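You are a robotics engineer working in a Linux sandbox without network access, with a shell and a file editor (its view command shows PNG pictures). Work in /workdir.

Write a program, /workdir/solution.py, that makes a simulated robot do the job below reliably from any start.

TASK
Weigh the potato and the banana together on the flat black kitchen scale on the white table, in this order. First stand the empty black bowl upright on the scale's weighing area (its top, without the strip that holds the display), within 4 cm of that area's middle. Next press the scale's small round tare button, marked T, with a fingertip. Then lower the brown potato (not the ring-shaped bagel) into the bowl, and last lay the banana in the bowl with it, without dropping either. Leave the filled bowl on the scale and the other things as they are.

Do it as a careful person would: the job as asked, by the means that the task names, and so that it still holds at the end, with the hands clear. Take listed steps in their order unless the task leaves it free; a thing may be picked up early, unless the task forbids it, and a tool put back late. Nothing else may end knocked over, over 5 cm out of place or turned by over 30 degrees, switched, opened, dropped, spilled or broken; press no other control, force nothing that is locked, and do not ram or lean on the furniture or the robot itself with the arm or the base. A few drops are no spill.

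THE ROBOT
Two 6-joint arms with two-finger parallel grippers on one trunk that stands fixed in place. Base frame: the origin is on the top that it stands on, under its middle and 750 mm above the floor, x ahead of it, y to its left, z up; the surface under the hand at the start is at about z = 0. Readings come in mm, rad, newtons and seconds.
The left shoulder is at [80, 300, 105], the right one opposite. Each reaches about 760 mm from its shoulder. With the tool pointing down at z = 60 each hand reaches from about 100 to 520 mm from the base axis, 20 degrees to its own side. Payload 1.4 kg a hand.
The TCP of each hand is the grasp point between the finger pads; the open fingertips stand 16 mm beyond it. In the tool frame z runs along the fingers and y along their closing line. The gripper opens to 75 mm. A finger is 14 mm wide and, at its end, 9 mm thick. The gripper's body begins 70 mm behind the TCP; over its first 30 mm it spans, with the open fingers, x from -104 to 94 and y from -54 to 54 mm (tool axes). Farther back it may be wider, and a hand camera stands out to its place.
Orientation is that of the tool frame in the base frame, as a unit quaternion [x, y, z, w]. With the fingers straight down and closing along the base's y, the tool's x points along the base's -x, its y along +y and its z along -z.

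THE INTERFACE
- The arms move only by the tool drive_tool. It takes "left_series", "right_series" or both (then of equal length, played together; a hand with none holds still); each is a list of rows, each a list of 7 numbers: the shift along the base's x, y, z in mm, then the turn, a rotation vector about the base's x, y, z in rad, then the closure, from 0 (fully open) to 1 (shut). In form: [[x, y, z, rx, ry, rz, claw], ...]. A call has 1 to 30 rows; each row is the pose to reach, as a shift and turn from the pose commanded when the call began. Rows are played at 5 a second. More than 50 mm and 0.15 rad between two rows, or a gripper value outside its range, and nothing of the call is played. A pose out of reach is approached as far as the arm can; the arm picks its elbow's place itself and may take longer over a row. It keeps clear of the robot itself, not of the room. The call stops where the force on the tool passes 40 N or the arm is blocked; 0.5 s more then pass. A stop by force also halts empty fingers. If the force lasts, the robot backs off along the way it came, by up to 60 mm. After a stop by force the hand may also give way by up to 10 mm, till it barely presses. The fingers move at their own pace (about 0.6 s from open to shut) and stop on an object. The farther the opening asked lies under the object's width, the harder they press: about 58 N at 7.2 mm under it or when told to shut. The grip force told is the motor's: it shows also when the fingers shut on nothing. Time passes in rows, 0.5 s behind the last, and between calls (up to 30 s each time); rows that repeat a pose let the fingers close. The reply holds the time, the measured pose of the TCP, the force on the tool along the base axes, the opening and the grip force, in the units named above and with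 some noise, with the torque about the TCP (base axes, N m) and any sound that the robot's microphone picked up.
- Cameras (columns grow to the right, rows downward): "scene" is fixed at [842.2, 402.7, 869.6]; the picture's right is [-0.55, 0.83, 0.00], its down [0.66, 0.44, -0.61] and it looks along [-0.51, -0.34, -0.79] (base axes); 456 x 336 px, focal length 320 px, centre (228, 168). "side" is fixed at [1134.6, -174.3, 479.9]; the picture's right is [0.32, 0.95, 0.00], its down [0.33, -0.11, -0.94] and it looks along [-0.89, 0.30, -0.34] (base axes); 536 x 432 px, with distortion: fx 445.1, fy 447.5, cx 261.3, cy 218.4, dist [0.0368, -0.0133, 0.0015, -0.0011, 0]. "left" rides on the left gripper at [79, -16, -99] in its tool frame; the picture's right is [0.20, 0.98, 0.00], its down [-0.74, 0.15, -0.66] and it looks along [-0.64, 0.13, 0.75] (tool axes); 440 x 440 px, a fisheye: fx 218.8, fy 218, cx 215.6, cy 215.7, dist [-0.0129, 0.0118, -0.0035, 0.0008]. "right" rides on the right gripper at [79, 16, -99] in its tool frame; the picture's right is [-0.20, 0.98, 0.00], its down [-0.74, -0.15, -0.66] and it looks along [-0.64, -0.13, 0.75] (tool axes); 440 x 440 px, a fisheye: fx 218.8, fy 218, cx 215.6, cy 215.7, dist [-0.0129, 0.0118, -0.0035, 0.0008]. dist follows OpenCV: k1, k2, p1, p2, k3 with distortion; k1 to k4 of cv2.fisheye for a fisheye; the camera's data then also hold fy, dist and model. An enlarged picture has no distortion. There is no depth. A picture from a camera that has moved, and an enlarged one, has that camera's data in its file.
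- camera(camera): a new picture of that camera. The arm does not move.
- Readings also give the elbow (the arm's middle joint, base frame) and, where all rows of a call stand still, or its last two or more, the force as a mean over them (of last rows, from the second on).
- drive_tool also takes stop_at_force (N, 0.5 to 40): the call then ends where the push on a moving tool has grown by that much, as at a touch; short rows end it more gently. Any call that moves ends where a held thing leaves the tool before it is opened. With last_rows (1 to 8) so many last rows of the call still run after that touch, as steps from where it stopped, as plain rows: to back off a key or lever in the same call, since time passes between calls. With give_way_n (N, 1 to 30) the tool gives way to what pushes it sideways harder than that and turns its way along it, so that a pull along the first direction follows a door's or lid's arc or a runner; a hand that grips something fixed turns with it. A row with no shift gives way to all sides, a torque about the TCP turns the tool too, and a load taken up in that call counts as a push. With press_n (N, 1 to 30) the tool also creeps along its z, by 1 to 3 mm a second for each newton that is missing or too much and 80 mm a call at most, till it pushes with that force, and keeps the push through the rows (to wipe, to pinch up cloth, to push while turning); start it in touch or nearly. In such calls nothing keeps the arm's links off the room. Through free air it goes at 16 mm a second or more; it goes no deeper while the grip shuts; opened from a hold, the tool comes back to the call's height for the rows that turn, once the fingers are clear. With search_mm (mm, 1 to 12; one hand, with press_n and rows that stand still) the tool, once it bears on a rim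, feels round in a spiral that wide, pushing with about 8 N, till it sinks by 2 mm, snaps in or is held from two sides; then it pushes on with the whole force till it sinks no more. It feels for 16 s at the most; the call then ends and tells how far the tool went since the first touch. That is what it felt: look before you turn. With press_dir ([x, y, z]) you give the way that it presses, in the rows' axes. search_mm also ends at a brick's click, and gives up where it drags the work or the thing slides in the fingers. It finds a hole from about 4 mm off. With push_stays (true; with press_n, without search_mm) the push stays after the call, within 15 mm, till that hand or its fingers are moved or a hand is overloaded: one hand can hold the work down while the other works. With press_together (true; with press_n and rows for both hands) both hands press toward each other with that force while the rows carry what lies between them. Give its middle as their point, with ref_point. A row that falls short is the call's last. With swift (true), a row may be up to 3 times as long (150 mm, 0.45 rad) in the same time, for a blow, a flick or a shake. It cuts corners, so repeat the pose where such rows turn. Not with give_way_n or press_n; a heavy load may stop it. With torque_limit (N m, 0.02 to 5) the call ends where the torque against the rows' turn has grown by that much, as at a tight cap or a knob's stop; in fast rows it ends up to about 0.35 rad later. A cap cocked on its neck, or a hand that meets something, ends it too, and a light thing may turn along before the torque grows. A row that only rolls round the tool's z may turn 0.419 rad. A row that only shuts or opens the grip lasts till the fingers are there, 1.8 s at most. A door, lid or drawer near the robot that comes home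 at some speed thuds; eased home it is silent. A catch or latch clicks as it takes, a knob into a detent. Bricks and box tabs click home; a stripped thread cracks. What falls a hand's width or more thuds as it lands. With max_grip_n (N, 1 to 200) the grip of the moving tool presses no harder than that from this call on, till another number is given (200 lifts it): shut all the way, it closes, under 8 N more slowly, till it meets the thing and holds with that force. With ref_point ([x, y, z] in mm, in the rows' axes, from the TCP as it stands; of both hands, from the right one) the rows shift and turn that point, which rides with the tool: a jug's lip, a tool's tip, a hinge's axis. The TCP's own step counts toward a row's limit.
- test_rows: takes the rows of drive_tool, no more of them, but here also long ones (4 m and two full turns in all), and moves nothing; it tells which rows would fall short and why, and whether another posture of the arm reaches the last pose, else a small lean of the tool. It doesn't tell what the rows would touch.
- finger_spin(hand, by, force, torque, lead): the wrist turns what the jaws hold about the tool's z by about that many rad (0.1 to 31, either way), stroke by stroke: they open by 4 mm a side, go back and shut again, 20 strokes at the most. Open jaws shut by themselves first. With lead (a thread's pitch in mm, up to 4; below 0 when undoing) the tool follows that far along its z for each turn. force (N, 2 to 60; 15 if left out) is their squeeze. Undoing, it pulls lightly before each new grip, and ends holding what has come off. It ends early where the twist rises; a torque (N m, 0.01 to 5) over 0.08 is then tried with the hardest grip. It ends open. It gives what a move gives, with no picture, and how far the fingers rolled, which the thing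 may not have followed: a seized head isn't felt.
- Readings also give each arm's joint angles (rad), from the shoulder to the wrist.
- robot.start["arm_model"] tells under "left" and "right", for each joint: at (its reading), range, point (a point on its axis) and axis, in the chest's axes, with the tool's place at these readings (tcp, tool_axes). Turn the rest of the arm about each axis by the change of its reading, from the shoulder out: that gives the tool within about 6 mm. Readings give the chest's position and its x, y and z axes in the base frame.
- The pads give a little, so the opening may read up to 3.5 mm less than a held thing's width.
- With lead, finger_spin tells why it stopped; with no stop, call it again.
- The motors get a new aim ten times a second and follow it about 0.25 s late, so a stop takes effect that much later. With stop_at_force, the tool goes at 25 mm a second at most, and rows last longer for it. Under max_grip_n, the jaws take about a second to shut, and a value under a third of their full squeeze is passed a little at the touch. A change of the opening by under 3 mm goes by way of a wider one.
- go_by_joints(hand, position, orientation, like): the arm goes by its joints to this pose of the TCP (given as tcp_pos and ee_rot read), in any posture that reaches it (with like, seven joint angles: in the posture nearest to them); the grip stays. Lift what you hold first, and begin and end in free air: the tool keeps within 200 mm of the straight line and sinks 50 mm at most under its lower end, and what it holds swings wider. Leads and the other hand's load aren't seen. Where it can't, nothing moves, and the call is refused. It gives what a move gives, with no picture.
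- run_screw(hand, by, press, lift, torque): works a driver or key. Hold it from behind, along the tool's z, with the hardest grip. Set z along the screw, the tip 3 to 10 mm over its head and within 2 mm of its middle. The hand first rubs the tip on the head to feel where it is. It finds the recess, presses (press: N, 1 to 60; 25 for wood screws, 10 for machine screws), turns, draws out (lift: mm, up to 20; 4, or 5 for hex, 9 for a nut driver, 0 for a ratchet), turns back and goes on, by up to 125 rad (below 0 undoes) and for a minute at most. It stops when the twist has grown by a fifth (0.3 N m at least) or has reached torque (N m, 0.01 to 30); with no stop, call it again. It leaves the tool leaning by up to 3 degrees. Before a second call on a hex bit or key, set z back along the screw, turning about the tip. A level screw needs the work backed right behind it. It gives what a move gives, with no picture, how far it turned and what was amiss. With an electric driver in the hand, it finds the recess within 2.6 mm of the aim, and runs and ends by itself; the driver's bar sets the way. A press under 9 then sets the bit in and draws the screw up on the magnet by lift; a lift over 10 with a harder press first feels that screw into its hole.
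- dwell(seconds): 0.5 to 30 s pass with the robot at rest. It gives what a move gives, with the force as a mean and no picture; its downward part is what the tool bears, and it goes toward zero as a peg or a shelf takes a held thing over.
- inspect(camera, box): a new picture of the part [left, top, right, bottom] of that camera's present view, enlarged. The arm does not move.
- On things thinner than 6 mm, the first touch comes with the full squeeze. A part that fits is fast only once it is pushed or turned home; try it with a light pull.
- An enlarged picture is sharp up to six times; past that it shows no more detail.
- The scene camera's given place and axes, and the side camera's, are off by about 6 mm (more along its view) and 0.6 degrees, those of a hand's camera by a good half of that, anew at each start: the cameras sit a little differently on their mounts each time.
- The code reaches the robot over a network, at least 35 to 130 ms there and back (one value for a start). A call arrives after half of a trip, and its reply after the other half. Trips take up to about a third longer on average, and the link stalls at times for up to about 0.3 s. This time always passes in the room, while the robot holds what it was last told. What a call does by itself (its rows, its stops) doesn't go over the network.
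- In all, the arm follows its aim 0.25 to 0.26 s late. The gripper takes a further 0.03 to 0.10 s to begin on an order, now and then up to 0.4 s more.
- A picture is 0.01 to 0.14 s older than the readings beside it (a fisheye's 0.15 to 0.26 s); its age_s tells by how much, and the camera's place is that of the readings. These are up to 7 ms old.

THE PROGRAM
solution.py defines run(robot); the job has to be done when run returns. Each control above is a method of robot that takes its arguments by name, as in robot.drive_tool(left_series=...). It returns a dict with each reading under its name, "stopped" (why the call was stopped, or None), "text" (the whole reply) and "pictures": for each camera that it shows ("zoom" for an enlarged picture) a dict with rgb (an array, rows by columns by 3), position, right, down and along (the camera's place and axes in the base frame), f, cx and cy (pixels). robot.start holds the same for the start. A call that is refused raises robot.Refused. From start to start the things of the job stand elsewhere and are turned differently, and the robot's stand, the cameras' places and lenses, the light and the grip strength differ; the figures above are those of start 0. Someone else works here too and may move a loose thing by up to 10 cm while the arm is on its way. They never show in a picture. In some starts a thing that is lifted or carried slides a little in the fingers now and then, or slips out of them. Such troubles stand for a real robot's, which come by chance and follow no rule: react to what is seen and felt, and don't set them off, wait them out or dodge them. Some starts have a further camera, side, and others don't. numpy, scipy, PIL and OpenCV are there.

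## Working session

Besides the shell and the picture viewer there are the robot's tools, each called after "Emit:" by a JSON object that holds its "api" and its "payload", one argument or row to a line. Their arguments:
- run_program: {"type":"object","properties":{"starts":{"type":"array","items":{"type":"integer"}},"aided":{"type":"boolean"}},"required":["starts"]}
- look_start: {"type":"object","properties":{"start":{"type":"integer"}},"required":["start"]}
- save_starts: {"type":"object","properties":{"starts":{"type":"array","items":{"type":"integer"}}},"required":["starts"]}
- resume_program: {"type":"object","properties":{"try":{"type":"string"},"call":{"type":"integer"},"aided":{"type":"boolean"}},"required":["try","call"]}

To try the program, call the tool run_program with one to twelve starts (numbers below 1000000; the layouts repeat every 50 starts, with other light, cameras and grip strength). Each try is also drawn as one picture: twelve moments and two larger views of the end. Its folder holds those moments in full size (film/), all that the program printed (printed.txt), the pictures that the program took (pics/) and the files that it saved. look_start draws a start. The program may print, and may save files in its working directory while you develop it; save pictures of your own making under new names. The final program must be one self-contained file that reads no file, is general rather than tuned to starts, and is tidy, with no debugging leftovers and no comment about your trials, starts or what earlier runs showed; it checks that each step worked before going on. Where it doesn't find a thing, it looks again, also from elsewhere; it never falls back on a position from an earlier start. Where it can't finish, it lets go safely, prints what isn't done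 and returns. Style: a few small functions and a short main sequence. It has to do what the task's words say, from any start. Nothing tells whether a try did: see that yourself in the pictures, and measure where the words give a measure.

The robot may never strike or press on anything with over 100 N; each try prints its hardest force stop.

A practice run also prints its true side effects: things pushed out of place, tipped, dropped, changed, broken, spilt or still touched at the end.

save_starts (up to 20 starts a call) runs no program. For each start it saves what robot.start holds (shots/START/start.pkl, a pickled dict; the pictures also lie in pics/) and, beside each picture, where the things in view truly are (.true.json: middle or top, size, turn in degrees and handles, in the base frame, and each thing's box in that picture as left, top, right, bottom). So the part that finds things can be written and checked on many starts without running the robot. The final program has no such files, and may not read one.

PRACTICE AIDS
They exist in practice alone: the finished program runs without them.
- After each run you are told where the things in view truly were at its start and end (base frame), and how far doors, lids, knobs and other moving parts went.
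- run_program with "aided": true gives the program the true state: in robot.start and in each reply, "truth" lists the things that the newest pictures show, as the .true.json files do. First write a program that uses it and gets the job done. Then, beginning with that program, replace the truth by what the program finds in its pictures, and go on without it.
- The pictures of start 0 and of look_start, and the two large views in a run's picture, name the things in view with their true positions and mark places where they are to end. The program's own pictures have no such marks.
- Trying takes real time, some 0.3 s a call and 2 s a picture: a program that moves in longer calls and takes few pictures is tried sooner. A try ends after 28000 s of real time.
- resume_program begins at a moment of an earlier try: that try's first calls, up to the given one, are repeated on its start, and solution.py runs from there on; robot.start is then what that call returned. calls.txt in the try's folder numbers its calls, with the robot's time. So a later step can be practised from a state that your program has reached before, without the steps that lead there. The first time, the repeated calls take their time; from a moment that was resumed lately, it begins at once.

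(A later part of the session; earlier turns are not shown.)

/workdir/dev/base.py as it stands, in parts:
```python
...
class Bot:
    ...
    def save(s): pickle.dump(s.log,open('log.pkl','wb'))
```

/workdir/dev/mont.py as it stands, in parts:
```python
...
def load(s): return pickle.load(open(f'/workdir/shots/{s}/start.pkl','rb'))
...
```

```bash
cd /workdir; cat src/d_arm.py src/e_plan.py
```

```text
# ---------------------------------------------------------------- the arms

JOINTS = [0, 1, 3, 4, 5, 6]     # the readings list a seventh joint that does not move
OPEN = 75.0
SQUEEZE = 25.0                  # N
CLEAR = 102.0                   # the height above which a hand passes everything on the table
FINGERS_DOWN = turned("y", 180)
FINGER = np.linspace((16, -6, 6, 7), (-64, -104, 20, 31), 11)   # sections: z, least and greatest x, thickness
BODY_AND_CAMERA = [*itertools.product((-104, -60, -20, 20), (-54, 0, 54), (-72,)),
                   *itertools.product((64, 94), (-31, 31), (-84, -114))]


def hand_balls(gap, margin=0.0):
    """The gripper with its fingers this far apart, as balls in the tool frame."""
    points = [(x, side * (gap / 2 + y), z) for z, least, greatest, thickness in FINGER
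              for x in np.linspace(least, greatest, 3) for y in (0, thickness) for side in (1, -1)]
    return np.array([(*point, margin) for point in points + BODY_AND_CAMERA])


class Arm:
    """One arm. Its poses are true ones: the readings, less the errors that calibrate finds."""

    def __init__(self, robot, side):
        self.robot, self.side, self.reply = robot, side, robot.start
        model, chest = robot.start["arm_model"][side], np.array(robot.start["chest position"])
        self.rest, self.limits, self.axes, self.pivots = (
            np.array(model[key])[JOINTS] for key in ("at", "range", "axis", "point"))
        self.pivots += chest
        self.limits[2, 0] = 0.42        # the elbow stays bent
        self.rest_tool = pose(chest + model["tcp"], Rotation.from_matrix(np.transpose(model["tool_axes"])).as_rotvec())
        self.mount = inv(self.read_tool()) @ Picture(robot.start["pictures"][side]).pose
        self.errors = np.zeros(8)       # of the six joints, and of the foot in x and y
        self.gap = OPEN
        self.load = np.zeros((0, 4))    # the balls of what it holds, in the tool frame
        self.taken_at = None

    def read(self, name):
        return np.array(self.reply[f"{self.side}_{name}"])

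    def read_tool(self):
        return pose(self.read("tcp_pos"), Rotation.from_quat(self.read("ee_rot")).as_rotvec())

    def angles(self):
        return self.read("joint angles")[JOINTS]

    def forward(self, angles, errors):
        """The tool's pose at these joint readings, and how it changes with each."""
        frame, lines = pose((*errors[6:], 0)), []
        for axis, pivot, angle in zip(self.axes, self.pivots, angles + errors[:6] - self.rest):
            lines.append((frame[:3, :3] @ axis, apply(frame, pivot)))
            joint = pose(turn=axis * angle)
            joint[:3, 3] = pivot - joint[:3, :3] @ pivot
            frame = frame @ joint
        tool = frame @ self.rest_tool
        axes, pivots = np.swapaxes(lines, 0, 1)
        return tool, np.c_[np.cross(axes, tool[:3, 3] - pivots), axes].T

    def tool(self):
        return self.forward(self.angles(), self.errors)[0]

    def bearing(self, point):
        return heading(np.asarray(point)[:2] - self.pivots[0, :2])

    def solve(self, goal):
        """The joint readings that give this pose, and how far (rad) they stay from the arm's limits."""
        bearing, weight = self.bearing(goal[:3, 3]), np.array([1, 1, 1, 200, 200, 200])
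        roll = (bearing - heading(-goal[:3, 0]) + 180) % 360 - 180
        angles = np.array([np.radians(bearing) * self.axes[0, 2], 0.43, 1.3, 1.2, np.pi / 2,
                           -np.radians(roll) * self.axes[5, 2]])
        for _ in range(16):
            tool, slopes = self.forward(angles, self.errors)
            miss, slopes = difference(goal, tool) * weight, slopes * weight[:, None]
            if norm(miss) < 0.1:
                return angles, min(np.min(angles - self.limits[:, 0]), np.min(self.limits[:, 1] - angles))
            step = np.linalg.solve(slopes.T @ slopes + 20 * np.eye(6), slopes.T @ miss)
            angles += step * min(1, 0.6 / abs(step).max())
        return angles, -1.0

    def strain(self, goal):
        """A cost for nearing the joints' limits, the arm's own foot or the trunk; infinite out of reach."""
        margin = self.solve(goal)[1]
        hand = apply(goal, BODY_AND_CAMERA)[:, :2]
        room = min(norm(hand - self.pivots[0, :2], axis=1).min() - 30, norm(hand, axis=1).min())
        return np.inf if margin < 0.06 else 80 * max(0, 0.25 - margin) + max(0, 80 - room)

    def leaned(self, goal, degrees):
        """The pose with the fingers swung away from the arm's foot."""
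        axis = apply(turned("z", self.bearing(goal[:3, 3])), (0, -np.radians(degrees), 0))
        return nudged(goal, np.r_[0, 0, 0, axis])

    def above(self, goal, floor):
        """The pose, raised till hand and load are over this height, and leaned as little as the arm needs."""
        for margin, degrees in itertools.product((0.08, 0.0), range(0, 64, 4)):
            where = self.leaned(goal, degrees)
            where = raised(where, max(0, floor - bottom(carried(where, np.r_[hand_balls(self.gap), self.load]))))
            if self.solve(where)[1] > margin:
                return where
        raise Trouble(f"the {self.side} arm does not reach {goal[:3, 3].round()}")

    def hovering(self, point, roll=0.0):
        return self.above(pose(point) @ turned("z", self.bearing(point) + roll) @ FINGERS_DOWN, 0)

    def path(self, first, goal, pace):
        """The readings on the way from these joint readings to the goal: straight if it is near, else a level arc."""
        last, start = self.solve(goal)[0], self.forward(first, self.errors)[0]
        straight = norm(difference(goal, start)[3:]) < 0.25 and distance(goal, start) < 150

        def waypoint(part):
            true, read = (self.forward(first + part * (last - first), e)[0] for e in (self.errors, np.zeros(8)))
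            off_line = start[:3, 3] + part * (goal[:3, 3] - start[:3, 3]) - true[:3, 3]
            read[:3, 3] += off_line if straight else (0, 0, max(0, off_line[2]))
            return read

        turn = sum(norm(difference(waypoint(p + 0.2), waypoint(p))[3:]) for p in np.arange(0, 1, 0.2))
        count = 1 + int(max(distance(goal, start) / pace, turn / (pace / 280)))
        return [waypoint(part) for part in np.arange(count + 1) / count]

    def rows(self, path):
        rows = [[*map(float, difference(where, path[0])), 1 - self.gap / OPEN] for where in path[1:]]
        return {f"{self.side}_series": rows}

    def passes(self, goals):
        """Whether the robot can take the hand through these poses without meeting itself."""
        path, angles = [self.read_tool()], self.angles()
        for goal in goals:
            path += self.path(angles, goal, 200)[1:]
            angles = self.solve(goal)[0]
        text = self.robot.test_rows(**self.rows(path[:31]))["text"]
        note("passes", self.side, len(path), text[:150])
        return "would fall short" not in text

    def go(self, goal, pace=30.0, **options):
        """Move the hand to the goal, pace mm a row; with stop_at_force, only as far as a touch."""
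        path = self.path(self.angles(), goal, pace)
        path.append(path[-1])
        for start in range(0, len(path) - 1, 20):
            self.reply = self.robot.drive_tool(**self.rows(path[start:start + 21]), **options)
            if len(self.load) and self.read("opening") < 2:
                self.load = self.load[:0]
                raise Trouble(f"the {self.side} hand has lost its load")
            if self.reply["stopped"]:
                if "stop_at_force" in options:
                    return
                raise Trouble(self.reply["stopped"])
        if distance(goal, self.tool()) > 20:
            raise Trouble(f"the {self.side} hand did not get to {goal[:3, 3].round()}")

    def settle(self, goal, pace=20.0):
        """Go there, and make up for what the soft joints leave."""
        for _ in range(3):
            self.go(goal, pace)
            if distance(goal, self.tool()) < 1.5:
                break

    def lower(self, goal, force=10.0):
        """Ease the hand to the goal or against what comes first. Friction can pass for a touch, so it tries on."""
        for _ in range(3):
            before = self.tool()
            self.go(goal, 5.0, stop_at_force=force)
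            if min(distance(self.tool(), goal), distance(self.tool(), before)) < 2:
                break
        note("lower", difference(goal, self.tool())[:3], self.read("contact_force"))

    def travel(self, goal, floor=CLEAR):
        """Go up, across and down."""
        for waypoint in (self.above(self.tool(), floor), self.above(goal, floor), goal):
            if norm(difference(waypoint, self.tool()) * [1, 1, 1, 200, 200, 200]) > 6:
                self.go(waypoint, 20.0 if len(self.load) else 30.0)

    def grip(self, gap):
        self.gap = min(gap, OPEN)
        self.reply = self.robot.drive_tool(**self.rows([np.eye(4)] * 5), max_grip_n=SQUEEZE)

    def release(self, room):
        """Open by this much, and draw the fingers back."""
        self.load = self.load[:0]
        self.grip(self.read("opening") + room)
        self.go(self.above(self.tool() @ pose((0, 0, -30)), 0), 8.0)
        self.travel(self.above(self.tool(), CLEAR + 20))
        self.grip(OPEN)

    def park(self):
        foot = self.pivots[0]
        home = self.hovering((foot[0] + 205, foot[1] + 145 * np.sign(foot[1]), 150))
        if distance(home, self.tool()) > 30:
            self.travel(home, CLEAR + 25)

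    def look(self):
        picture = Picture(self.robot.camera(camera=self.side)["pictures"][self.side])
        picture.pose = self.tool() @ self.mount
        return picture


# ---------------------------------------------------------------- calibration

def fingertips(arm, pictures):
    """The open fingers' tips in the tool frame and their pixels in these pictures, as far as they stand out."""
    light, found = np.max([picture.maps["light"] for picture in pictures], axis=0), []
    offsets = np.arange(-20, 20, 0.25)
    for side in (1, -1):
        corner = np.array([5.9, side * (OPEN / 2 + 2), 15.5])
        expected = pictures[0].project(apply(pictures[0].pose @ inv(arm.mount), corner))
        window = pictures[0].sample(light, expected + np.dstack(np.meshgrid(offsets, offsets)))
        dark = window < np.percentile(window, [3, 70]) @ [0.55, 0.45]
        labels = cv2.connectedComponents(dark.astype(np.uint8))[1]
        rows, columns = np.nonzero(labels == np.bincount(labels[-1], minlength=2)[1:].argmax() + 1)
        if len(rows) and rows.min() > 8 and np.ptp(columns[rows < rows.min() + 24]) < 48:
            found.append((corner, expected + [offsets[columns[rows <= rows.min() + 4]].mean(), offsets[rows.min()]]))
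    return found


def solve_errors(arm, scale, views, tips):
    """Find the joints' errors and the camera's true seat. Views are (angles, picture, the scale's pose in it)."""
    corners = np.array([(x, y, 0) for x in (-100, 100) for y in (-80, 80)])
    spread = np.r_[0.017, [0.03] * 5, 9, 9, [3.5] * 3, [0.005] * 3]

    def misses(values):
        errors, seat = np.split(values * spread, [8])
        mount, rows = nudged(arm.mount, seat), [values]
        for angles, picture, seen in views:
            camera = arm.forward(angles, errors)[0] @ mount
            rows.append(0.5 * (apply(camera @ inv(picture.pose) @ seen, corners) - apply(scale, corners)))
        rows += [2 * (picture.project(apply(picture.pose @ inv(mount), tip)) - pixel) for tip, pixel in tips]
        return np.concatenate([row.ravel() for row in rows])

    solution = least_squares(misses, np.zeros(14), loss="soft_l1", f_scale=3)
    errors, seat = np.split(solution.x * spread, [8])
    return errors, nudged(arm.mount, seat), np.sqrt(np.mean(solution.fun[14:] ** 2))


def calibrate(arm, scale):
    """Look at the scale from several sides to learn how far the hand truly is from its readings."""
    pictures, views = [arm.look(), Picture(arm.robot.start["pictures"][arm.side])], []
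    middle = pose(scale[:3, 3]) @ turned("z", arm.bearing(scale[:3, 3]))
    for roll, ahead, allowed in ((-55, 12, 0), (0, 25, 0), (55, 12, 0.8), (28, 55, 0.8), (-28, 55, 2)):
        arm.travel(arm.hovering(apply(middle @ turned("z", roll), (ahead, 0, 95)), roll), 90)
        pictures.append(arm.look())
        seen = find(pictures[-1], SCALE, scale[:3, 3], 60, freedom=ANY_WAY)
        if seen is not None and norm(difference(seen, scale)[3:]) < 0.25:
            views.append((arm.angles(), pictures[-1], seen))
        if len(views) >= 3:
            tips = fingertips(arm, pictures)
            errors, mount, miss = solve_errors(arm, scale, views, tips)
            note("calib", arm.side, len(tips), miss, np.degrees(errors[:6]), errors[6:], mount[:3, 3])
            if miss + 0.5 * (2 - len(tips)) < allowed:
                arm.errors, arm.mount = errors, mount
                return
    raise Trouble(f"the {arm.side} hand does not find the scale")


# ---------------------------------------------------------------- planning

BACK = pose((0, 0, -65))                                # from a grasp to where the hand looks before it
# At the bowl's rim, the outer finger bears on both the lip and the wall.
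RIM_PINCH = pose((78, 0, -2)) @ turned("y", 33) @ pose((0, 0, -14))
BANANA_WAIST = pose((28, 6.7, 0)) @ turned("z", -15)
# The banana is longer than the bowl is wide: its blossom end goes down beside the potato, its stem over the rim.
BANANA_BED = pose((25, 23, 0)) @ turned("z", -40) @ turned("y", -28) @ turned("x", 23)
BOWL_SPOT = PAN_MIDDLE + (-6, -4, 0)                    # leaves more room at the button
LEEWAY = 35.0                                           # how much wider than a thing the fingers are as they take it
LET_GO = 7.0                                            # how far the fingers open inside the bowl

Plan = namedtuple("Plan", "arm grasp drop_off")


def cheapest(options, extra):
    """Of the (cost, item) options, the cheapest when extra(item, allowance) adds a (cost, result)."""
    best = (np.inf, None)
    for cost, item in sorted(options, key=lambda option: option[0]):
        if cost >= best[0]:
            break
        more, result = extra(item, best[0] - cost)
        if cost + more < best[0]:
            best = (cost + more, result)
    return best


def overlap(table, balls):
    """How far these balls must rise to be clear of the bowl on the scale and the potato in it."""
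    balls = carried(inv(table.bowl), balls)
    gaps = [norm(balls[:, None, :2], axis=2) - BOWL_INSIDE[:, 0]]
    under = np.c_[BOWL_INSIDE[:, 1], np.zeros(len(BOWL_INSIDE))]
    if table.potato is not None:
        potato = carried(inv(table.bowl) @ table.potato, POTATO_BALLS)
        gaps.append(norm(balls[:, None, :2] - potato[:, :2], axis=2))
        under = np.r_[under, potato[:, 2:]]
    square = (balls[:, 3:] + under[:, 1]) ** 2 - np.hstack(gaps) ** 2
    return np.max(np.where(square > 0, under[:, 0] + np.sqrt(abs(square)) - balls[:, 2:3], -np.inf))


def room_beside_bowl(table, tool, gap):
    """How far the hand stays from the bowl on the scale."""
    if table.bowl is None:
        return np.inf
    x, y, z = apply(inv(table.bowl) @ tool, hand_balls(gap)[:, :3]).T
    return np.hypot(np.maximum(np.hypot(x, y) - BOWL_RADIUS, 0), np.maximum(z, 0)).min()


def grasps(table, thing, where):
    """Tool poses that take the thing, each with a cost."""
    if thing is BOWL:
        for side, roll, lean in itertools.product(range(0, 360, 15), (90, -90), (0, -15, 15)):
            pinch = where @ turned("z", side) @ RIM_PINCH @ turned("z", roll)
            yield abs(lean) / 3, pinch @ turned("y", lean) @ FINGERS_DOWN
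        return
    waist = where @ BANANA_WAIST if thing is BANANA else where
    for roll, lean, tilt in itertools.product((0, 180), (12, 0, -12, -22, -32), (0, -10, 10, -20, 20)):
        grasp = pose(waist[:3, 3]) @ turned("z", heading(waist[:3, 0]) + roll)
        grasp = grasp @ turned("y", lean) @ turned("x", tilt) @ FINGERS_DOWN
        too_low = where[2, 3] - thing.height + 4 - bottom(carried(grasp, hand_balls(min(OPEN, thing.width + LEEWAY))))
        shallow = max(3, -too_low / grasp[2, 2])
        grasp = grasp @ pose((0, 0, -shallow))
        room = min(room_beside_bowl(table, tool, OPEN) for tool in (grasp, grasp @ BACK))
        yield abs(lean) / 6 + abs(tilt) + 4 * max(0, shallow - 10) + 3 * max(0, 18 - room), grasp


def beds(table, thing, flipped):
    """Poses in which a fruit may go into the bowl, whatever their height."""
    if thing is POTATO:
        return [table.bowl @ pose(part * table.aside) @ turned("z", heading(table.aside) + yaw)
                for part in (0, 0.5, 1) for yaw in (90, 65, 115, -90, -65, -115)]
    bed = np.diag([1, -1, 1, 1]) @ BANANA_BED @ np.diag([1, 1, -1, 1]) if flipped else BANANA_BED
    return [table.bowl @ turned("z", turn) @ bed for turn in range(0, 360, 12)]


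def resting(table, thing, hold, tool):
    """The tool's pose at the height where the fruit comes to rest in the bowl, with a cost for how it lies."""
    fruit = carried(tool @ inv(hold), thing.balls)
    hand = carried(tool, hand_balls(thing.width + LET_GO, 4.0 if thing is POTATO else 2.0))
    touch, near, knock = (overlap(table, balls) for balls in (fruit, fruit + (0, 0, 0, 2.5), hand))
    where = inv(table.bowl) @ tool @ inv(hold)
    cost = where[2, 3] + max(near, knock) + 2 * max(0, knock - touch)
    if thing is POTATO:
        cost += 40 + norm(where[:2, 3] - table.aside[:2]) / 2 + 10 * norm(where[2, :2])
    return cost + 12 * (thing is BANANA), raised(tool, max(touch, knock))


def best_drop_off(table, thing, arm, hold):
    """The least cost, and the tool's pose, for setting the thing down. hold is the tool's pose in the thing's frame."""
    if thing is BOWL:
        spot = raised(pose(apply(table.scale, BOWL_SPOT)), BOWL.height)
        options = [(abs(yaw) / 15, spot @ turned("z", yaw) @ hold) for yaw in range(-180, 180, 15)]
    else:
        options = [resting(table, thing, hold, arm.leaned(bed @ hold, lean))
                   for bed in beds(table, thing, hold[2, 2] > 0) for lean in (0, 10, 22)]
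    return cheapest(options, lambda tool, _: (arm.strain(tool) + arm.strain(raised(tool, 20)), tool))


def nestled(table, fruit, arm, hold, drop_off):
    """The drop-off, shifted and turned a little so that the fruit gets deeper and the fingers have more room."""
    def option(step):
        cost, tool = resting(table, fruit, hold, nudged(drop_off, np.insert(step, 2, 0) * [1, 1, 0, 0.02, 0.02, 0.02]))
        return cost + norm(step) / 10 + min(arm.strain(tool), 1e3), tool

    options = {"initial_simplex": 4 * np.eye(6, 5, -1), "maxfev": 200}
    return option(minimize(lambda step: option(step)[0], np.zeros(5), method="Nelder-Mead", options=options).x)[1]


def plan_move(table, thing, where):
    """The arm and the grasp that serve best both to take the thing and to set it down."""
    def finish(item, allowance):
        arm, grasp = item
        cost, drop_off = best_drop_off(table, thing, arm, inv(where) @ grasp)
        if cost >= allowance:
            return np.inf, None
        route = [arm.above(grasp, CLEAR), grasp, arm.above(grasp, CLEAR), arm.above(drop_off, CLEAR), drop_off]
        return (cost, Plan(arm, grasp, drop_off)) if arm.passes(route) else (np.inf, None)

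    options = [(cost + arm.strain(grasp) + norm(grasp[:2, 3] - arm.pivots[0, :2]) / 25, (arm, grasp))
               for arm in table.arms for cost, grasp in grasps(table, thing, where)]
    cost, plan = cheapest(options, finish)
    if plan is None:
        raise Trouble(f"no arm can bring the {thing.name} from {where[:2, 3].round()} to its place")
    note("plan", thing.name, plan.arm.side, cost, plan.grasp[:3, 3], plan.grasp[:3, 2] * 57, plan.drop_off[:3, 3], plan.drop_off[:3, 2] * 57)
    return plan


def presses(table, arm):
    """Tool poses with the shut fingers' tip on the button, each with a cost that grows near the bowl."""
    button = apply(table.scale, BUTTON_TOP)
    corners = np.array([(x, y, 16) for x in (-5, 5) for y in (-3, 3)])
    for roll, lean, tilt in itertools.product(range(-105, 120, 15), (-12, 0, 12, 24), (-24, -12, 0, 12, 24)):
        tool = turned("z", arm.bearing(button)) @ turned("y", -lean) @ turned("x", tilt)
        tool = tool @ turned("z", roll) @ FINGERS_DOWN
        tip = apply(tool, corners)
        tool[:3, 3] = button - np.r_[np.average(tip[:, :2], axis=0, weights=np.exp(-tip[:, 2])), tip[:, 2].min()]
        room = room_beside_bowl(table, tool, 0)
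        if room > 6:
            yield 2 * max(0, 22 - room) + np.hypot(lean, tilt) / 3 + abs(roll) / 30, tool


def plan_press(table):
    def finish(item, allowance):
        arm, tool = item
        cost = arm.strain(tool) + arm.strain(raised(tool, 15))
        return (cost, item) if cost < allowance and arm.passes([arm.above(tool, CLEAR), tool]) else (np.inf, None)

    options = [(cost + norm(tool[:2, 3] - arm.pivots[0, :2]) / 25, (arm, tool))
               for arm in table.arms for cost, tool in presses(table, arm)]
    cost, choice = cheapest(options, finish)
    if choice is None:
        raise Trouble("no arm gets at the tare button")
    note("press", choice[0].side, cost, choice[1][:3, 3], choice[1][:3, 2] * 57, heading(-choice[1][:3, 0]))
    return choice
```

```bash
cd /workdir; cat src/f_steps.py; cat dev/harness.py; cat dev/rep.py; ls runs/015_start472/pics; cat runs/015_start472/notes.txt
```

```text
# ---------------------------------------------------------------- finding and checking

ATTEMPTS = 4


class Table:
    """The robot, and what it knows of the things on the table."""

    def __init__(self, robot):
        self.robot = robot
        self.arms = [Arm(robot, side) for side in ("left", "right")]
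        self.scale = None
        self.bowl = self.potato = None      # their poses, once they are on the scale
        self.aside = np.zeros(3)            # how the potato is to lie off the bowl's middle

    def look(self, camera):
        return Picture(self.robot.camera(camera=camera)["pictures"][camera])

    def ground(self, point):
        x, y, _ = apply(inv(self.scale), point)
        return SCALE.height if abs(x) < 110 and abs(y) < 85 else 0.0

    def park(self, but=None):
        for arm in self.arms:
            if arm is not but:
                arm.park()


def views_of_table(table):
    """Pictures from the fixed cameras, then from the hands."""
    for camera in ("scene", "scene", "side"):
        if camera in table.robot.start["pictures"]:
            table.park()
            yield table.look(camera)
    for (x, y), arm in itertools.product([(400, 130), (420, 330), (270, 380), (270, 140), (330, 500)], table.arms):
        table.park(but=arm)
        arm.travel(arm.hovering((x, y * np.sign(arm.pivots[0, 1]), 160)))
        yield arm.look()


def sightings(table, thing):
    """Where the thing seems to be, in one view after another. The bowl may also rest on the scale's edge."""
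    for picture in views_of_table(table):
        for freedom in (ON_TABLE, ASKEW) if thing is BOWL else (ON_TABLE,):
            where = find(picture, thing, (330, 0), 560, freedom=freedom)
            if where is not None:
                yield where
    raise Trouble(f"the {thing.name} is not found")


def follow_scale(table):
    """Take the scale's place anew if it has been moved. Gives whether it has."""
    seen = find(table.look("scene"), SCALE, table.scale[:3, 3], 130)
    moved = seen is not None and distance(seen, table.scale) > 25
    if moved:
        table.scale = seen
    return moved


def follow_bowl(table, picture):
    """Take the bowl's place on the scale anew from this picture, and with it the potato's. Gives whether it shows."""
    seen = find(picture, BOWL, apply(table.scale, PAN_MIDDLE), 60, SCALE.height + BOWL.height)
    if seen is not None:
        if table.potato is not None:
            table.potato = seen @ inv(table.bowl) @ table.potato
        table.bowl = seen
    return seen is not None


def look_into_bowl(table):
    """A picture that shows the bowl from above, if it stands near the middle of the weighing area."""
    arm, middle = min(table.arms, key=lambda arm: distance(arm.tool(), table.scale)), apply(table.scale, PAN_MIDDLE)
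    table.park(but=arm)
    for roll in (0, 50, -50):
        arm.travel(arm.hovering(middle + (0, 0, 135), roll))
        picture = arm.look()
        if follow_bowl(table, picture):
            note("bowl off", norm(table.bowl[:2, 3] - middle[:2]))
            return picture if norm(table.bowl[:2, 3] - middle[:2]) < 34 else None
    return None


def shows_in_bowl(table, picture, fruit):
    """Whether enough of the fruit's colour shows within the rim."""
    disc = np.concatenate([circle(radius, 0, 3 * radius) for radius in range(2, 72, 2)])
    area = 4 * np.nansum(picture.sample(picture.maps[fruit.colour], picture.project(apply(table.bowl, disc))))
    note("area", fruit.name, area)
    return area > 700


# ---------------------------------------------------------------- handling

def approach(table, thing):
    """Bring a hand to just before the thing, following it if it is moved. Gives arm, grasp and thing's pose."""
    freedom = NEAR_TABLE if thing is BOWL else ON_TABLE
    for where in sightings(table, thing):
        for _ in range(ATTEMPTS):
            where = raised(where, table.ground(where[:3, 3]) + thing.height - where[2, 3])
            plan = plan_move(table, thing, where)
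            table.park(but=plan.arm)
            plan.arm.travel(plan.arm.above(plan.grasp @ BACK, 0))
            seen = find(plan.arm.look(), thing, where[:3, 3], 130, where[2, 3], freedom, [where])
            if seen is None:
                break
            if thing is POTATO and seen[:3, 0] @ where[:3, 0] < 0:
                seen = seen @ turned("z", 180)
            note("seen", difference(seen, where)[:3], np.degrees(difference(seen, where)[3:]))
            grasp = seen @ inv(where) @ plan.grasp
            if (distance(seen, where) < 18 and norm(difference(seen, where)[3:]) < 0.25
                    and plan.arm.strain(grasp) < plan.arm.strain(plan.grasp) + 8):
                return plan.arm, grasp, seen
            where = seen


def pick_up(table, thing):
    """Take the thing. Gives the arm that has it, and the tool's pose in the thing's frame."""
    arm, grasp, where = approach(table, thing)
    arm.grip(thing.width + LEEWAY)
    arm.settle(arm.above(grasp @ pose((0, 0, -38)), 0))
    arm.lower(grasp, 15.0)
    arm.grip(0)
    note("gripped", arm.read("opening"), arm.read("grip_force"))
    if abs(arm.read("opening") - thing.width) > 8 or distance(arm.tool(), grasp) > 10:
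        raise Trouble(f"the grip on the {thing.name} is not good")
    arm.taken_at = arm.tool()
    hold = inv(where) @ arm.taken_at
    arm.load = carried(inv(hold), thing.balls)
    arm.go(arm.above(arm.taken_at, where[2, 3] - thing.height + 30), 10.0)
    return arm, hold


def measure_hold(arm, picture, thing, hold):
    """How the thing sits in the fingers by this picture, whose fingers are left out."""
    fingers = hand_balls(arm.read("opening") - 2)[:-len(BODY_AND_CAMERA), :3]
    for finger in (fingers[fingers[:, 1] > 0], fingers[fingers[:, 1] < 0]):
        pixels = picture.project(apply(arm.tool(), finger)).astype(np.int32)
        cv2.fillConvexPoly(picture.maps[thing.colour], cv2.convexHull(pixels), np.nan)
    seen, share = fit(picture, thing, arm.tool() @ inv(hold), IN_HAND, arm.tool())
    change = difference(inv(arm.tool()) @ seen, inv(hold))
    note("in hand", share, change[:3], np.degrees(change[3:]), arm.read("opening"))
    if share > 0.28:
        hold = inv(seen) @ arm.tool()
        arm.load = carried(inv(hold), thing.balls)
    return hold


def carry(table, thing, arm, hold):
    """Take the thing to just over its place, minding how it sits in the hand and where the bowl stands."""
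    floor = 52.0 if thing is BOWL else CLEAR
    for arrived in (False, True):
        if thing is BOWL:
            follow_scale(table)
        elif arrived:
            follow_bowl(table, arm.look())
        if thing is BANANA:
            hold = measure_hold(arm, arm.look(), thing, hold)
        drop_off = best_drop_off(table, thing, arm, hold)[1]
        if drop_off is None:
            raise Trouble(f"the {thing.name} sits too badly in the hand")
        if thing is not BOWL:
            drop_off = nestled(table, thing, arm, hold, drop_off)
        arm.travel(arm.above(drop_off, floor), floor)
    return drop_off, hold


def bring(table, thing):
    """Take the thing, lower it at its place till it rests, and let go."""
    arm, hold = pick_up(table, thing)
    drop_off, hold = carry(table, thing, arm, hold)
    arm.settle(arm.above(raised(drop_off, 22), 0), 12.0)
    arm.lower(raised(drop_off, -2))
    note("placed", thing.name, (arm.tool() @ inv(hold))[:3, 3])
    if thing is POTATO:
        table.potato = arm.tool() @ inv(hold)
    arm.release(30 if thing is BOWL else LET_GO)


def press_button(table):
    """Press till the tare button clicks, feeling round its place if it does not at once."""
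    table.park()
    arm, press = plan_press(table)
    arm.grip(0)
    arm.travel(arm.above(raised(press, 35), 0))
    for x, y, depth in [(0, 0, 7.5), (0, 0, 11), (6, 0, 9), (-6, 0, 9), (0, 6, 9), (0, -6, 9)]:
        arm.settle(pose((x, y, 12)) @ press)
        arm.go(pose((x, y, -depth)) @ press, 3.0, stop_at_force=2.0 * depth)
        clicked = "click" in arm.reply["text"]
        note("pressed", clicked, difference(arm.tool(), press)[:3], arm.read("contact_force"))
        arm.go(pose((x, y, 15)) @ press)
        if clicked:
            return arm.release(0)
    raise Trouble("the tare button does not click")


def recover(table):
    """Put back what a hand still holds, and open the hands."""
    for _, arm in itertools.product(range(ATTEMPTS), table.arms):
        with suppress(Trouble, table.robot.Refused):
            if len(arm.load):
                arm.travel(arm.above(raised(arm.taken_at, 15), 0))
                arm.lower(arm.taken_at)
            if arm.gap < OPEN:
                arm.release(20)


def attempts(table, action, *arguments):
    """Do the action again and again, tidying up after each that goes wrong. Gives whether each went through."""
    for _ in range(ATTEMPTS):
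        try:
            action(table, *arguments)
            yield True
        except (Trouble, table.robot.Refused) as trouble:
            print(f"Trouble: {trouble}.")
            recover(table)
            yield False


# ---------------------------------------------------------------- the job

def find_scale(table):
    for table.scale in sightings(table, SCALE):
        with suppress(Trouble):
            for arm in table.arms:
                table.park(but=arm)
                calibrate(arm, table.scale)
            table.park()
            if not follow_scale(table):
                return


def place_bowl(table):
    for _ in attempts(table, bring, BOWL):
        if look_into_bowl(table):
            return
    raise Trouble("the bowl does not stand on the scale")


def tare(table):
    if not any(attempts(table, press_button)):
        raise Trouble("the scale is not tared")


def add_fruit(table, fruit):
    for _ in attempts(table, bring, fruit):
        picture = look_into_bowl(table)
        if picture is None:
            raise Trouble("the bowl has left its place")
        if shows_in_bowl(table, picture, fruit):
            return picture
    raise Trouble(f"the {fruit.name} is not in the bowl")


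def add_potato(table):
    """Put the potato a little aside, away from where the banana can best be laid."""
    with suppress(Trouble):
        banana = next(sightings(table, BANANA))
        plan = plan_move(table, BANANA, banana)
        bed = plan.drop_off @ inv(plan.grasp) @ banana
        table.aside = apply(turned("z", heading(bed[:3, 0] - bed[:3, 1])), (10, 0, 0))
    picture = add_fruit(table, POTATO)
    seen = find(picture, POTATO, table.bowl[:3, 3], 40, table.bowl[2, 3] + BOWL_INSIDE[0, 1] + POTATO.height)
    table.potato = table.potato if seen is None else seen


def add_banana(table):
    if not shows_in_bowl(table, add_fruit(table, BANANA), POTATO):
        raise Trouble("the potato does not show beside the banana")


def run(robot):
    table = Table(robot)
    steps = [(find_scale, "find the scale"), (place_bowl, "stand the bowl on the scale"), (tare, "tare"),
             (add_potato, "put the potato in the bowl"), (add_banana, "lay the banana in the bowl")]
    try:
        while steps:
            steps[0][0](table)
            steps.pop(0)
        print("Done: the potato and the banana are in the tared bowl on the scale.")
    except (Trouble, robot.Refused) as trouble:
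        print(f"{trouble}. Not done: {', '.join(name for _, name in steps)}.")
        recover(table)
    with suppress(Trouble, robot.Refused):
        table.park()


import pickle as _pk
np.set_printoptions(suppress=True, linewidth=200, precision=1)
_LOG, _NOTES = [], []
def note(*a):
    t = ' '.join('%.2f' % x if isinstance(x, float) else str(x) for x in a)
    _NOTES.append('[%d] ' % len(_LOG) + t)
class _Rec:
    def __init__(s, r): s.r = r; s.start = r.start; s.Refused = r.Refused; _LOG.append(('start', {}, r.start))
    def __getattr__(s, n):
        def f(**k):
            rep = getattr(s.r, n)(**k); _LOG.append((n, k, rep))
            extra = [l for l in rep['text'].split('\n') if 'sound' in l.lower() or 'hear' in l.lower()]
            if rep.get('stopped') or extra: note('   !!', n, rep.get('stopped'), extra)
            return rep
        return f
_run = run
def run(robot):
    try: _run(_Rec(robot))
    finally:
        _pk.dump(_LOG, open('log.pkl', 'wb')); open('notes.txt', 'w').write('\n'.join(_NOTES) + '\n')
from lib import *
import re
for d in sorted(glob.glob(f'/workdir/runs/{sys.argv[1]}*'),key=lambda s:int(s.split('start')[1])):
    L=pickle.load(open(d+'/log.pkl','rb')); ns=open(d+'/notes.txt').read().split('\n')
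    ix=lambda key:[int(l[1:l.index(']')])-1 for l in ns if key in l]
    S={}; H=[]
    for n,k,r in L: S.update({t['name']:t for t in r.get('truth',[])}); H.append(dict(S))
    s=os.path.basename(d)
    if H[-1]:
        c=lambda i,n:np.array(H[min(i,len(H)-1)][n]['centre'])
        pan=np.array(H[-1]['kitchen scale pan']['top'][:2]); off=lambda i:(c(i,'takeout bowl')[:2]-pan).astype(int)
        try:
            b,p,a=(ix('placed '+n)[-1] for n in('bowl','potato','banana'))
            tilt=lambda i,j:max(h['takeout bowl']['tilt'] for h in H[i:j])
            s+=f" bowl z{c(b,'takeout bowl')[2]:.0f} t{tilt(b,b+1)} {off(b+4)} t{tilt(b+4,p-3)} pot z{c(p,'potato')[2]:.0f} t{tilt(p-3,p+4)} {off(p+4)} ban z{c(a,'banana')[2]:.0f}>{c(a+1,'banana')[2]:.0f}>{c(9999,'banana')[2]:.0f} t{tilt(p+4,9999)} {off(9999)}"
        except IndexError: s+=' incomplete'
        first={}
        for h in H:
            for n,t in h.items():
                if 'centre' in t and n not in('takeout bowl','potato','banana'): first.setdefault(n,np.array(t['centre']))
        s+=''.join(f' MOVED {n} {norm(c(9999,n)-v):.0f}' for n,v in first.items() if norm(c(9999,n)-v)>2)
    sh=lambda key:[int(float(re.findall(r'\[ *(-?[\d.]+)',l[l.index(key):])[0])) for l in ns if key in l and '[]' not in l]
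    print(s); print('    bowl',sh('find bowl'),'pot',sh('find potato'),'ban',sh('find banana'),'hand',[l.split()[3] for l in ns if 'in hand' in l],'tips',[l.split()[3]+'/'+l.split()[4] for l in ns if ' calib' in l])
    for l in ns:
        if ('!!' in l and 'None [\'heard: click' not in l) or (' seen' in l and norm(np.array(l.split('[')[2].split(']')[0].split(),float))>15) or 'pressed False' in l: print('      ',l[:170])
000_left.json
000_left.png
000_right.json
000_right.png
000_scene.json
000_scene.png
000_side.json
000_side.png
006_scene.json
006_scene.png
007_left.json
007_left.png
011_left.json
011_left.png
014_left.json
014_left.png
016_left.json
016_left.png
020_right.json
020_right.png
024_right.json
024_right.png
028_right.json
028_right.png
032_right.json
032_right.png
037_scene.json
037_scene.png
038_scene.json
038_scene.png
044_left.json
044_left.png
052_scene.json
052_scene.png
056_scene.json
056_scene.png
067_left.json
067_left.png
091_scene.json
091_scene.png
093_scene.json
093_scene.png
099_right.json
099_right.png
108_right.json
108_right.png
113_right.json
113_right.png
126_right.json
126_right.png
128_scene.json
128_scene.png
132_left.json
132_left.png
139_left.json
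139_left.png
143_left.json
143_left.png
156_left.json
156_left.png
[6] find scale [76. 76. 39. 36.] [419.8  71.4  18. ]
[10] find scale [99. 98. 44. 43.] [433.3  78.7  13.9]
[12] find scale [91. 90. 46. 41.] [436.4  82.1  14.8]
[14] find scale [94. 44. 36. 36.] [435.1  86.7  14.6]
[14] calib left 2 0.32 [ 0.4 -0.1  0.  -0.8  0.1  0.8] [-13.1  -7.6] [  83.8  -17.5 -102.9]
[20] find scale [81. 45. 40. 36.] [431.6  72.2  13.4]
[23] find scale [79. 79. 44. 34.] [434.8  74.3  14.7]
[26] find scale [77. 76. 35. 28.] [436.2  76.3  17.1]
[26] calib right 2 0.34 [ 0.2  0.1 -0.1 -1.9 -0.3  1.3] [-16.7 -14.1] [  82.    18.8 -101.6]
[30] find scale [76. 76. 76. 39.] [419.8  71.3  18. ]
[31] find bowl [98. 20. 20. 16.] [331.5 305.   70. ]
[32] passes left 10 every row is in reach
[32] plan bowl left 8.05 [261.2 305.   56.3] [ 31.   -0.  -47.8] [325.5  67.2  74.3] [ 31.   -0.  -47.8]
[36] find bowl [ 71.  71.  43.   3. -35.] [331.6 306.5  66. ]
[36] seen [ 0.1  1.5 -4. ] [0.1 0.2 0. ]
[39] lower [-0.   1.3  0.5] [-1.  -0.2  1.1]
[40] gripped 11.7 23.9
[42] find scale [76. 76. 76. 39.] [419.8  71.3  18. ]
[45] find scale [55. 55. 52. 20.] [419.9  72.1  18. ]
[47] lower [-0.8 -0.8 -0.7] [-0.2 -0.5  1.5]
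[47] placed bowl [396.5  68.2  87. ]
[54] find bowl [56. 55. 22. 13.] [397.4  58.5  88. ]
[54] bowl off 13.52
[56] passes left 4 every row is in reach
[56] press left 26.67 [503.4 128.7  37.5] [  6.5 -15.2 -54.5] 36.91
[63]    !! drive_tool None ['heard: click']
[63] pressed True [-2.4 -0.3 -2.5] [ 3.6  1.1 10.9]
[73] find banana [99. 99. 81. 71.] [192.4 150.9  17.5]
[74] passes left 8 every row is in reach
[74] plan banana left 14.70 [217.9 162.9  20.9] [ 11.8  -0.8 -55.8] [417.5 100.4  95.8] [ 37.8  20.3 -37.6]
[75] find potato [99. 55. 53. 50.] [ 308.6 -206.6   24. ]
[76] passes right 10 every row is in reach
[77] passes right 10 every row is in reach
[77] plan potato right 19.33 [ 308.2 -206.1   26.9] [  6.6  -9.8 -55.8] [405.7  52.4  52.2] [  8.3  18.5 -53.3]
[80] find potato [90. 90. 88. 87. 31.] [ 307.3 -206.2   24. ]
[80] seen [-1.3  0.5 -0. ] [0.  0.  7.5]
[85] lower [ 0.4  1.1 -0.4] [0.1 0.3 0.5]
[86] gripped 59.2 20.3
[88] in hand 0.71 [-2.7 -1.1  7.2] [-0. -0. -0.] 59.2
[92] in hand 0.69 [ 1.2 -0.4  0.1] [ 0. -0.  0.] 59.2
[92] find bowl [48. 48. 19.] [398.2  57.   88. ]
[95]    !! drive_tool stopped in row 6 (right hand): the force on the tool changed by as much as was asked; the commanded pose now lies on the row's line, as far along as the tool got []
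[96] lower [-0.9 -0.6 -2.8] [-3.9 -4.1 -2.8]
[96] placed potato [407.6  52.2  47.7]
[103] find bowl [79. 79. 79.] [398.8  56.8  88. ]
[103] bowl off 14.73
[103] area potato 3068.2793
[103] find potato [97. 48. 36. 31.] [408.1  51.3  46. ]
[105] find banana [99. 99. 81. 71.] [192.4 150.9  17.5]
[106] passes left 8 every row is in reach
[106] plan banana left 16.65 [217.9 162.9  20.9] [ 11.8  -0.8 -55.8] [418.9  98.7  93.1] [ 31.8  23.6 -41. ]
[109] find banana [98. 98. 98. 73. 26.] [192.5 150.1  17.5]
[109] seen [ 0.1 -0.8 -0. ] [-0. -0.  1.]
[112] lower [ 0.6  0.  -1.6] [-0.5 -1.4  1.3]
[113] gripped 28.7 21.8
[115] in hand 0.58 [-0.7 -0.8  4.4] [-0.1 -2.4 -0.7] 28.0
[118] in hand 0.54 [ 0.3 -0.3 -0.5] [ 0.   0.8 -0.5] 27.2
[118] find bowl [48. 48. 10.] [401.9  58.   88. ]
[123] lower [-0.5 -1.1 -1.5] [ 0.6 -1.2  2.5]
[123] placed banana [401.3  97.2  71.7]
[130] find bowl [61. 16. 15.] [398.2  63.8  88. ]
[130] bowl off 8.28
[130] area banana 3936.8806
[130] area potato 3384.6084
```

```bash
cd /workdir; python3 - <<'E'
from PIL import Image
import glob
fs=['pics/067_left.png','pics/113_right.png','pics/126_right.png','pics/156_left.png']
ims=[Image.open('runs/015_start472/'+f).convert('RGB').resize((660,660),Image.LANCZOS) for f in fs]
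W=Image.new('RGB',(1320,1320))
for i,im in enumerate(ims): W.paste(im,((i%2)*660,(i//2)*660))
W.save('view/a.png')
E
cat runs/015_start472/printed.txt | tail -20; python3 - <<'E'
import pickle
L=pickle.load(open('/workdir/runs/015_start472/log.pkl','rb'))
for i in (54,62,63,64,75,103,len(L)-1):
    for t in L[i][2].get('truth',[]):
        if 'scale' in t['name'] or 'button' in t['name']: print(i,t)
E
```

```text
Done: the potato and the banana are in the tared bowl on the scale.
54 {'name': 'kitchen scale pan', 'top': [412.0, 80.0, 18.0], 'size': [146.0, 140.0], 'yaw': 90.0}
54 {'name': 'kitchen scale tare button', 'centre': [516.0, 135.0, 19.0], 'handles': [[516.0, 135.0, 21.0]], 'moves': 'slides', 'axis': [0.0, 0.0, -1.0], 'now': -0.0, 'shut_open': [0.0, 2.0]}
54 {'name': 'laptop power button', 'centre': [280.0, -579.0, 9.0], 'handles': [[280.0, -578.0, 9.0]], 'moves': 'slides', 'axis': [0.0, -1.0, 0.0], 'now': -0.0, 'shut_open': [0.0, 2.0]}
62 {'name': 'kitchen scale pan', 'top': [412.0, 80.0, 18.0], 'size': [146.0, 140.0], 'yaw': 90.0}
62 {'name': 'kitchen scale tare button', 'centre': [516.0, 135.0, 18.0], 'handles': [[516.0, 135.0, 19.0]], 'moves': 'slides', 'axis': [0.0, 0.0, -1.0], 'now': 1.4, 'shut_open': [0.0, 2.0]}
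62 {'name': 'kitchen scale', 'centre': [430.0, 80.0, 9.0], 'size': [170.0, 220.0, 18.0], 'yaw': 90.0, 'tilt': 0, 'foot_top_z': [0.0, 18.0]}
62 {'name': 'laptop power button', 'centre': [280.0, -579.0, 9.0], 'handles': [[280.0, -578.0, 9.0]], 'moves': 'slides', 'axis': [0.0, -1.0, 0.0], 'now': -0.0, 'shut_open': [0.0, 2.0]}
63 {'name': 'kitchen scale pan', 'top': [412.0, 80.0, 18.0], 'size': [146.0, 140.0], 'yaw': 90.0}
63 {'name': 'kitchen scale tare button', 'centre': [516.0, 135.0, 19.0], 'handles': [[516.0, 135.0, 21.0]], 'moves': 'slides', 'axis': [0.0, 0.0, -1.0], 'now': -0.0, 'shut_open': [0.0, 2.0]}
63 {'name': 'kitchen scale', 'centre': [430.0, 80.0, 9.0], 'size': [170.0, 220.0, 18.0], 'yaw': 90.0, 'tilt': 0, 'foot_top_z': [0.0, 18.0]}
63 {'name': 'laptop power button', 'centre': [280.0, -579.0, 9.0], 'handles': [[280.0, -578.0, 9.0]], 'moves': 'slides', 'axis': [0.0, -1.0, 0.0], 'now': -0.0, 'shut_open': [0.0, 2.0]}
64 {'name': 'kitchen scale pan', 'top': [412.0, 80.0, 18.0], 'size': [146.0, 140.0], 'yaw': 90.0}
64 {'name': 'kitchen scale tare button', 'centre': [516.0, 135.0, 19.0], 'handles': [[516.0, 135.0, 21.0]], 'moves': 'slides', 'axis': [0.0, 0.0, -1.0], 'now': -0.0, 'shut_open': [0.0, 2.0]}
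64 {'name': 'kitchen scale', 'centre': [430.0, 80.0, 9.0], 'size': [170.0, 220.0, 18.0], 'yaw': 90.0, 'tilt': 0, 'foot_top_z': [0.0, 18.0]}
64 {'name': 'laptop power button', 'centre': [280.0, -579.0, 9.0], 'handles': [[280.0, -578.0, 9.0]], 'moves': 'slides', 'axis': [0.0, -1.0, 0.0], 'now': -0.0, 'shut_open': [0.0, 2.0]}
75 {'name': 'kitchen scale pan', 'top': [412.0, 80.0, 18.0], 'size': [146.0, 140.0], 'yaw': 90.0}
75 {'name': 'kitchen scale tare button', 'centre': [516.0, 135.0, 19.0], 'handles': [[516.0, 135.0, 21.0]], 'moves': 'slides', 'axis': [0.0, 0.0, -1.0], 'now': -0.0, 'shut_open': [0.0, 2.0]}
75 {'name': 'laptop power button', 'centre': [280.0, -579.0, 9.0], 'handles': [[280.0, -578.0, 9.0]], 'moves': 'slides', 'axis': [0.0, -1.0, 0.0], 'now': -0.0, 'shut_open': [0.0, 2.0]}
103 {'name': 'kitchen scale pan', 'top': [412.0, 80.0, 18.0], 'size': [146.0, 140.0], 'yaw': 90.0}
103 {'name': 'kitchen scale tare button', 'centre': [516.0, 135.0, 19.0], 'handles': [[516.0, 135.0, 21.0]], 'moves': 'slides', 'axis': [0.0, 0.0, -1.0], 'now': -0.0, 'shut_open': [0.0, 2.0]}
103 {'name': 'laptop power button', 'centre': [280.0, -579.0, 9.0], 'handles': [[280.0, -578.0, 9.0]], 'moves': 'slides', 'axis': [0.0, -1.0, 0.0], 'now': -0.0, 'shut_open': [0.0, 2.0]}
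130 {'name': 'kitchen scale pan', 'top': [412.0, 80.0, 18.0], 'size': [146.0, 140.0], 'yaw': 90.0}
130 {'name': 'kitchen scale tare button', 'centre': [516.0, 135.0, 19.0], 'handles': [[516.0, 135.0, 21.0]], 'moves': 'slides', 'axis': [0.0, 0.0, -1.0], 'now': -0.0, 'shut_open': [0.0, 2.0]}
130 {'name': 'laptop power button', 'centre': [280.0, -579.0, 9.0], 'handles': [[280.0, -578.0, 9.0]], 'moves': 'slides', 'axis': [0.0, -1.0, 0.0], 'now': -0.0, 'shut_open': [0.0, 2.0]}
```

View /workdir/view/a.png

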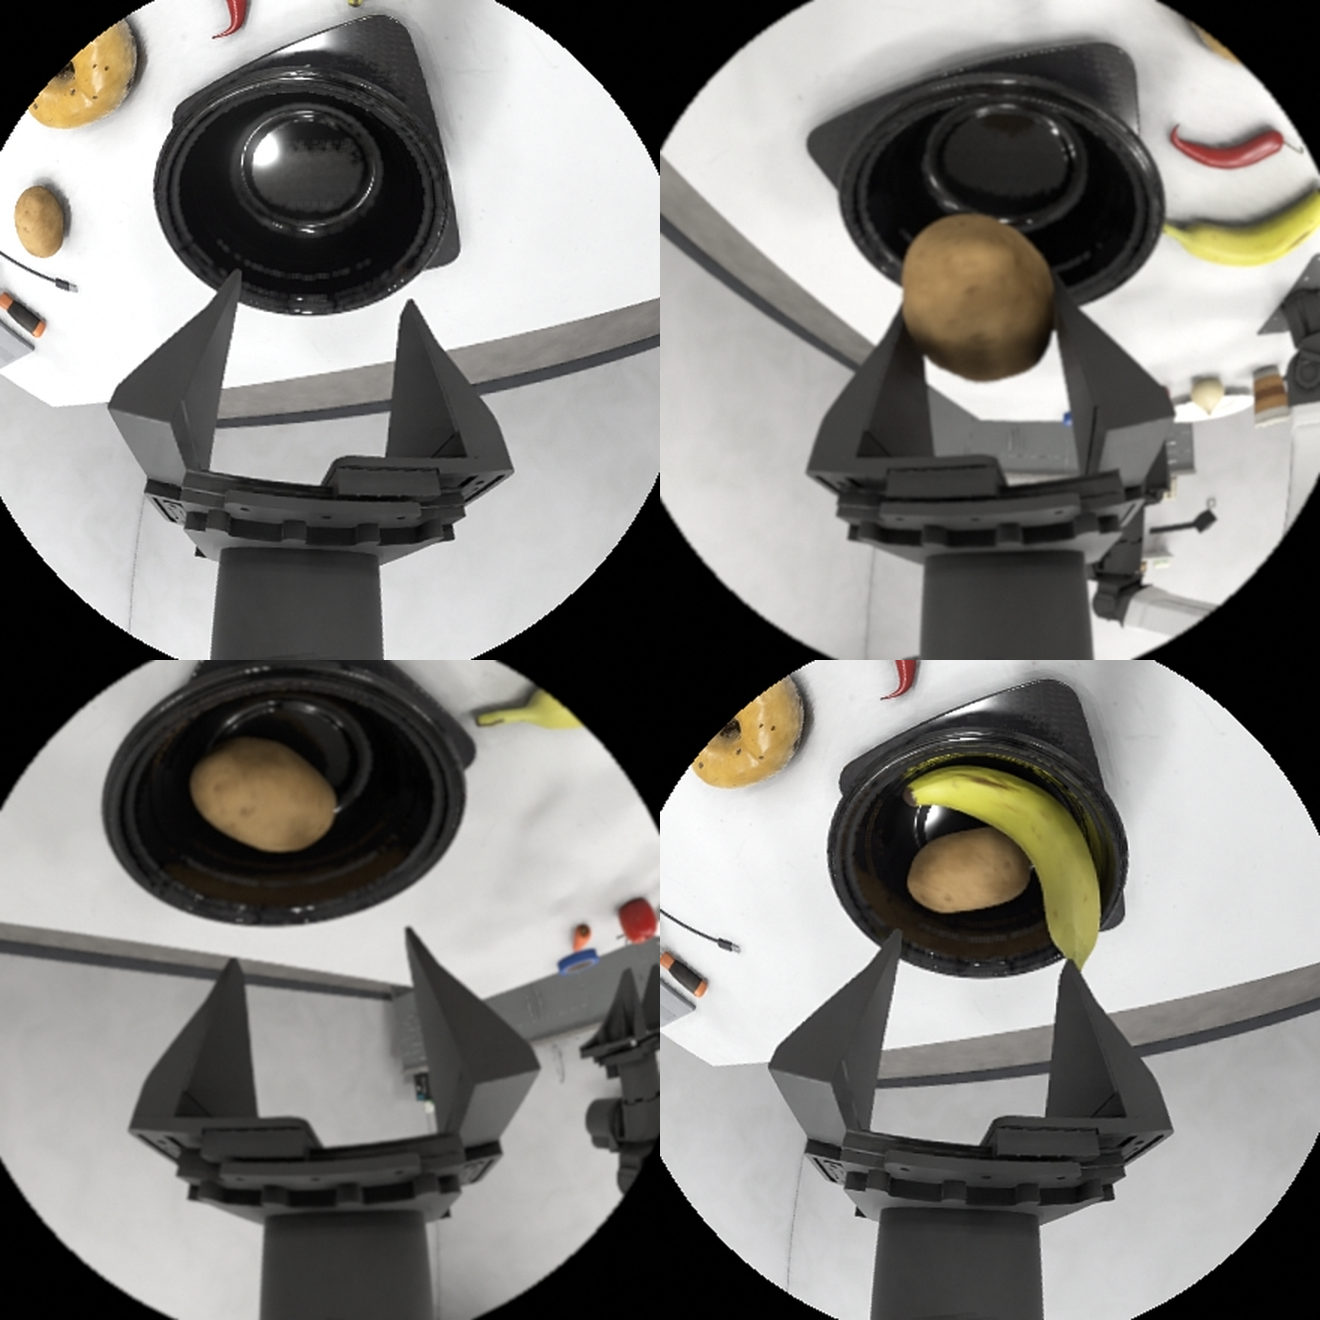

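```bash
cd /workdir; python3 - <<'E'
from PIL import Image
import glob
fs=sorted(glob.glob('runs/015_start472/film/*'))
print(fs,[Image.open(f).size for f in fs][:2], Image.open('runs/015_start472/film.png').size)
ims=[Image.open(f).convert('RGB') for f in (fs[6],fs[7],fs[8],fs[11])]
w,h=ims[0].size
W=Image.new('RGB',(2*w,2*h))
for i,im in enumerate(ims): W.paste(im,((i%2)*w,(i//2)*h))
W.save('view/a.png')
E
```

```text
['runs/015_start472/film/00_0s.png', 'runs/015_start472/film/01_15s.png', 'runs/015_start472/film/02_42s.png', 'runs/015_start472/film/03_56s.png', 'runs/015_start472/film/04_73s.png', 'runs/015_start472/film/05_87s.png', 'runs/015_start472/film/06_107s.png', 'runs/015_start472/film/07_134s.png', 'runs/015_start472/film/08_155s.png', 'runs/015_start472/film/09_188s.png', 'runs/015_start472/film/10_233s.png', 'runs/015_start472/film/11_260s.png'] [(640, 400), (640, 400)] (1280, 1000)
```

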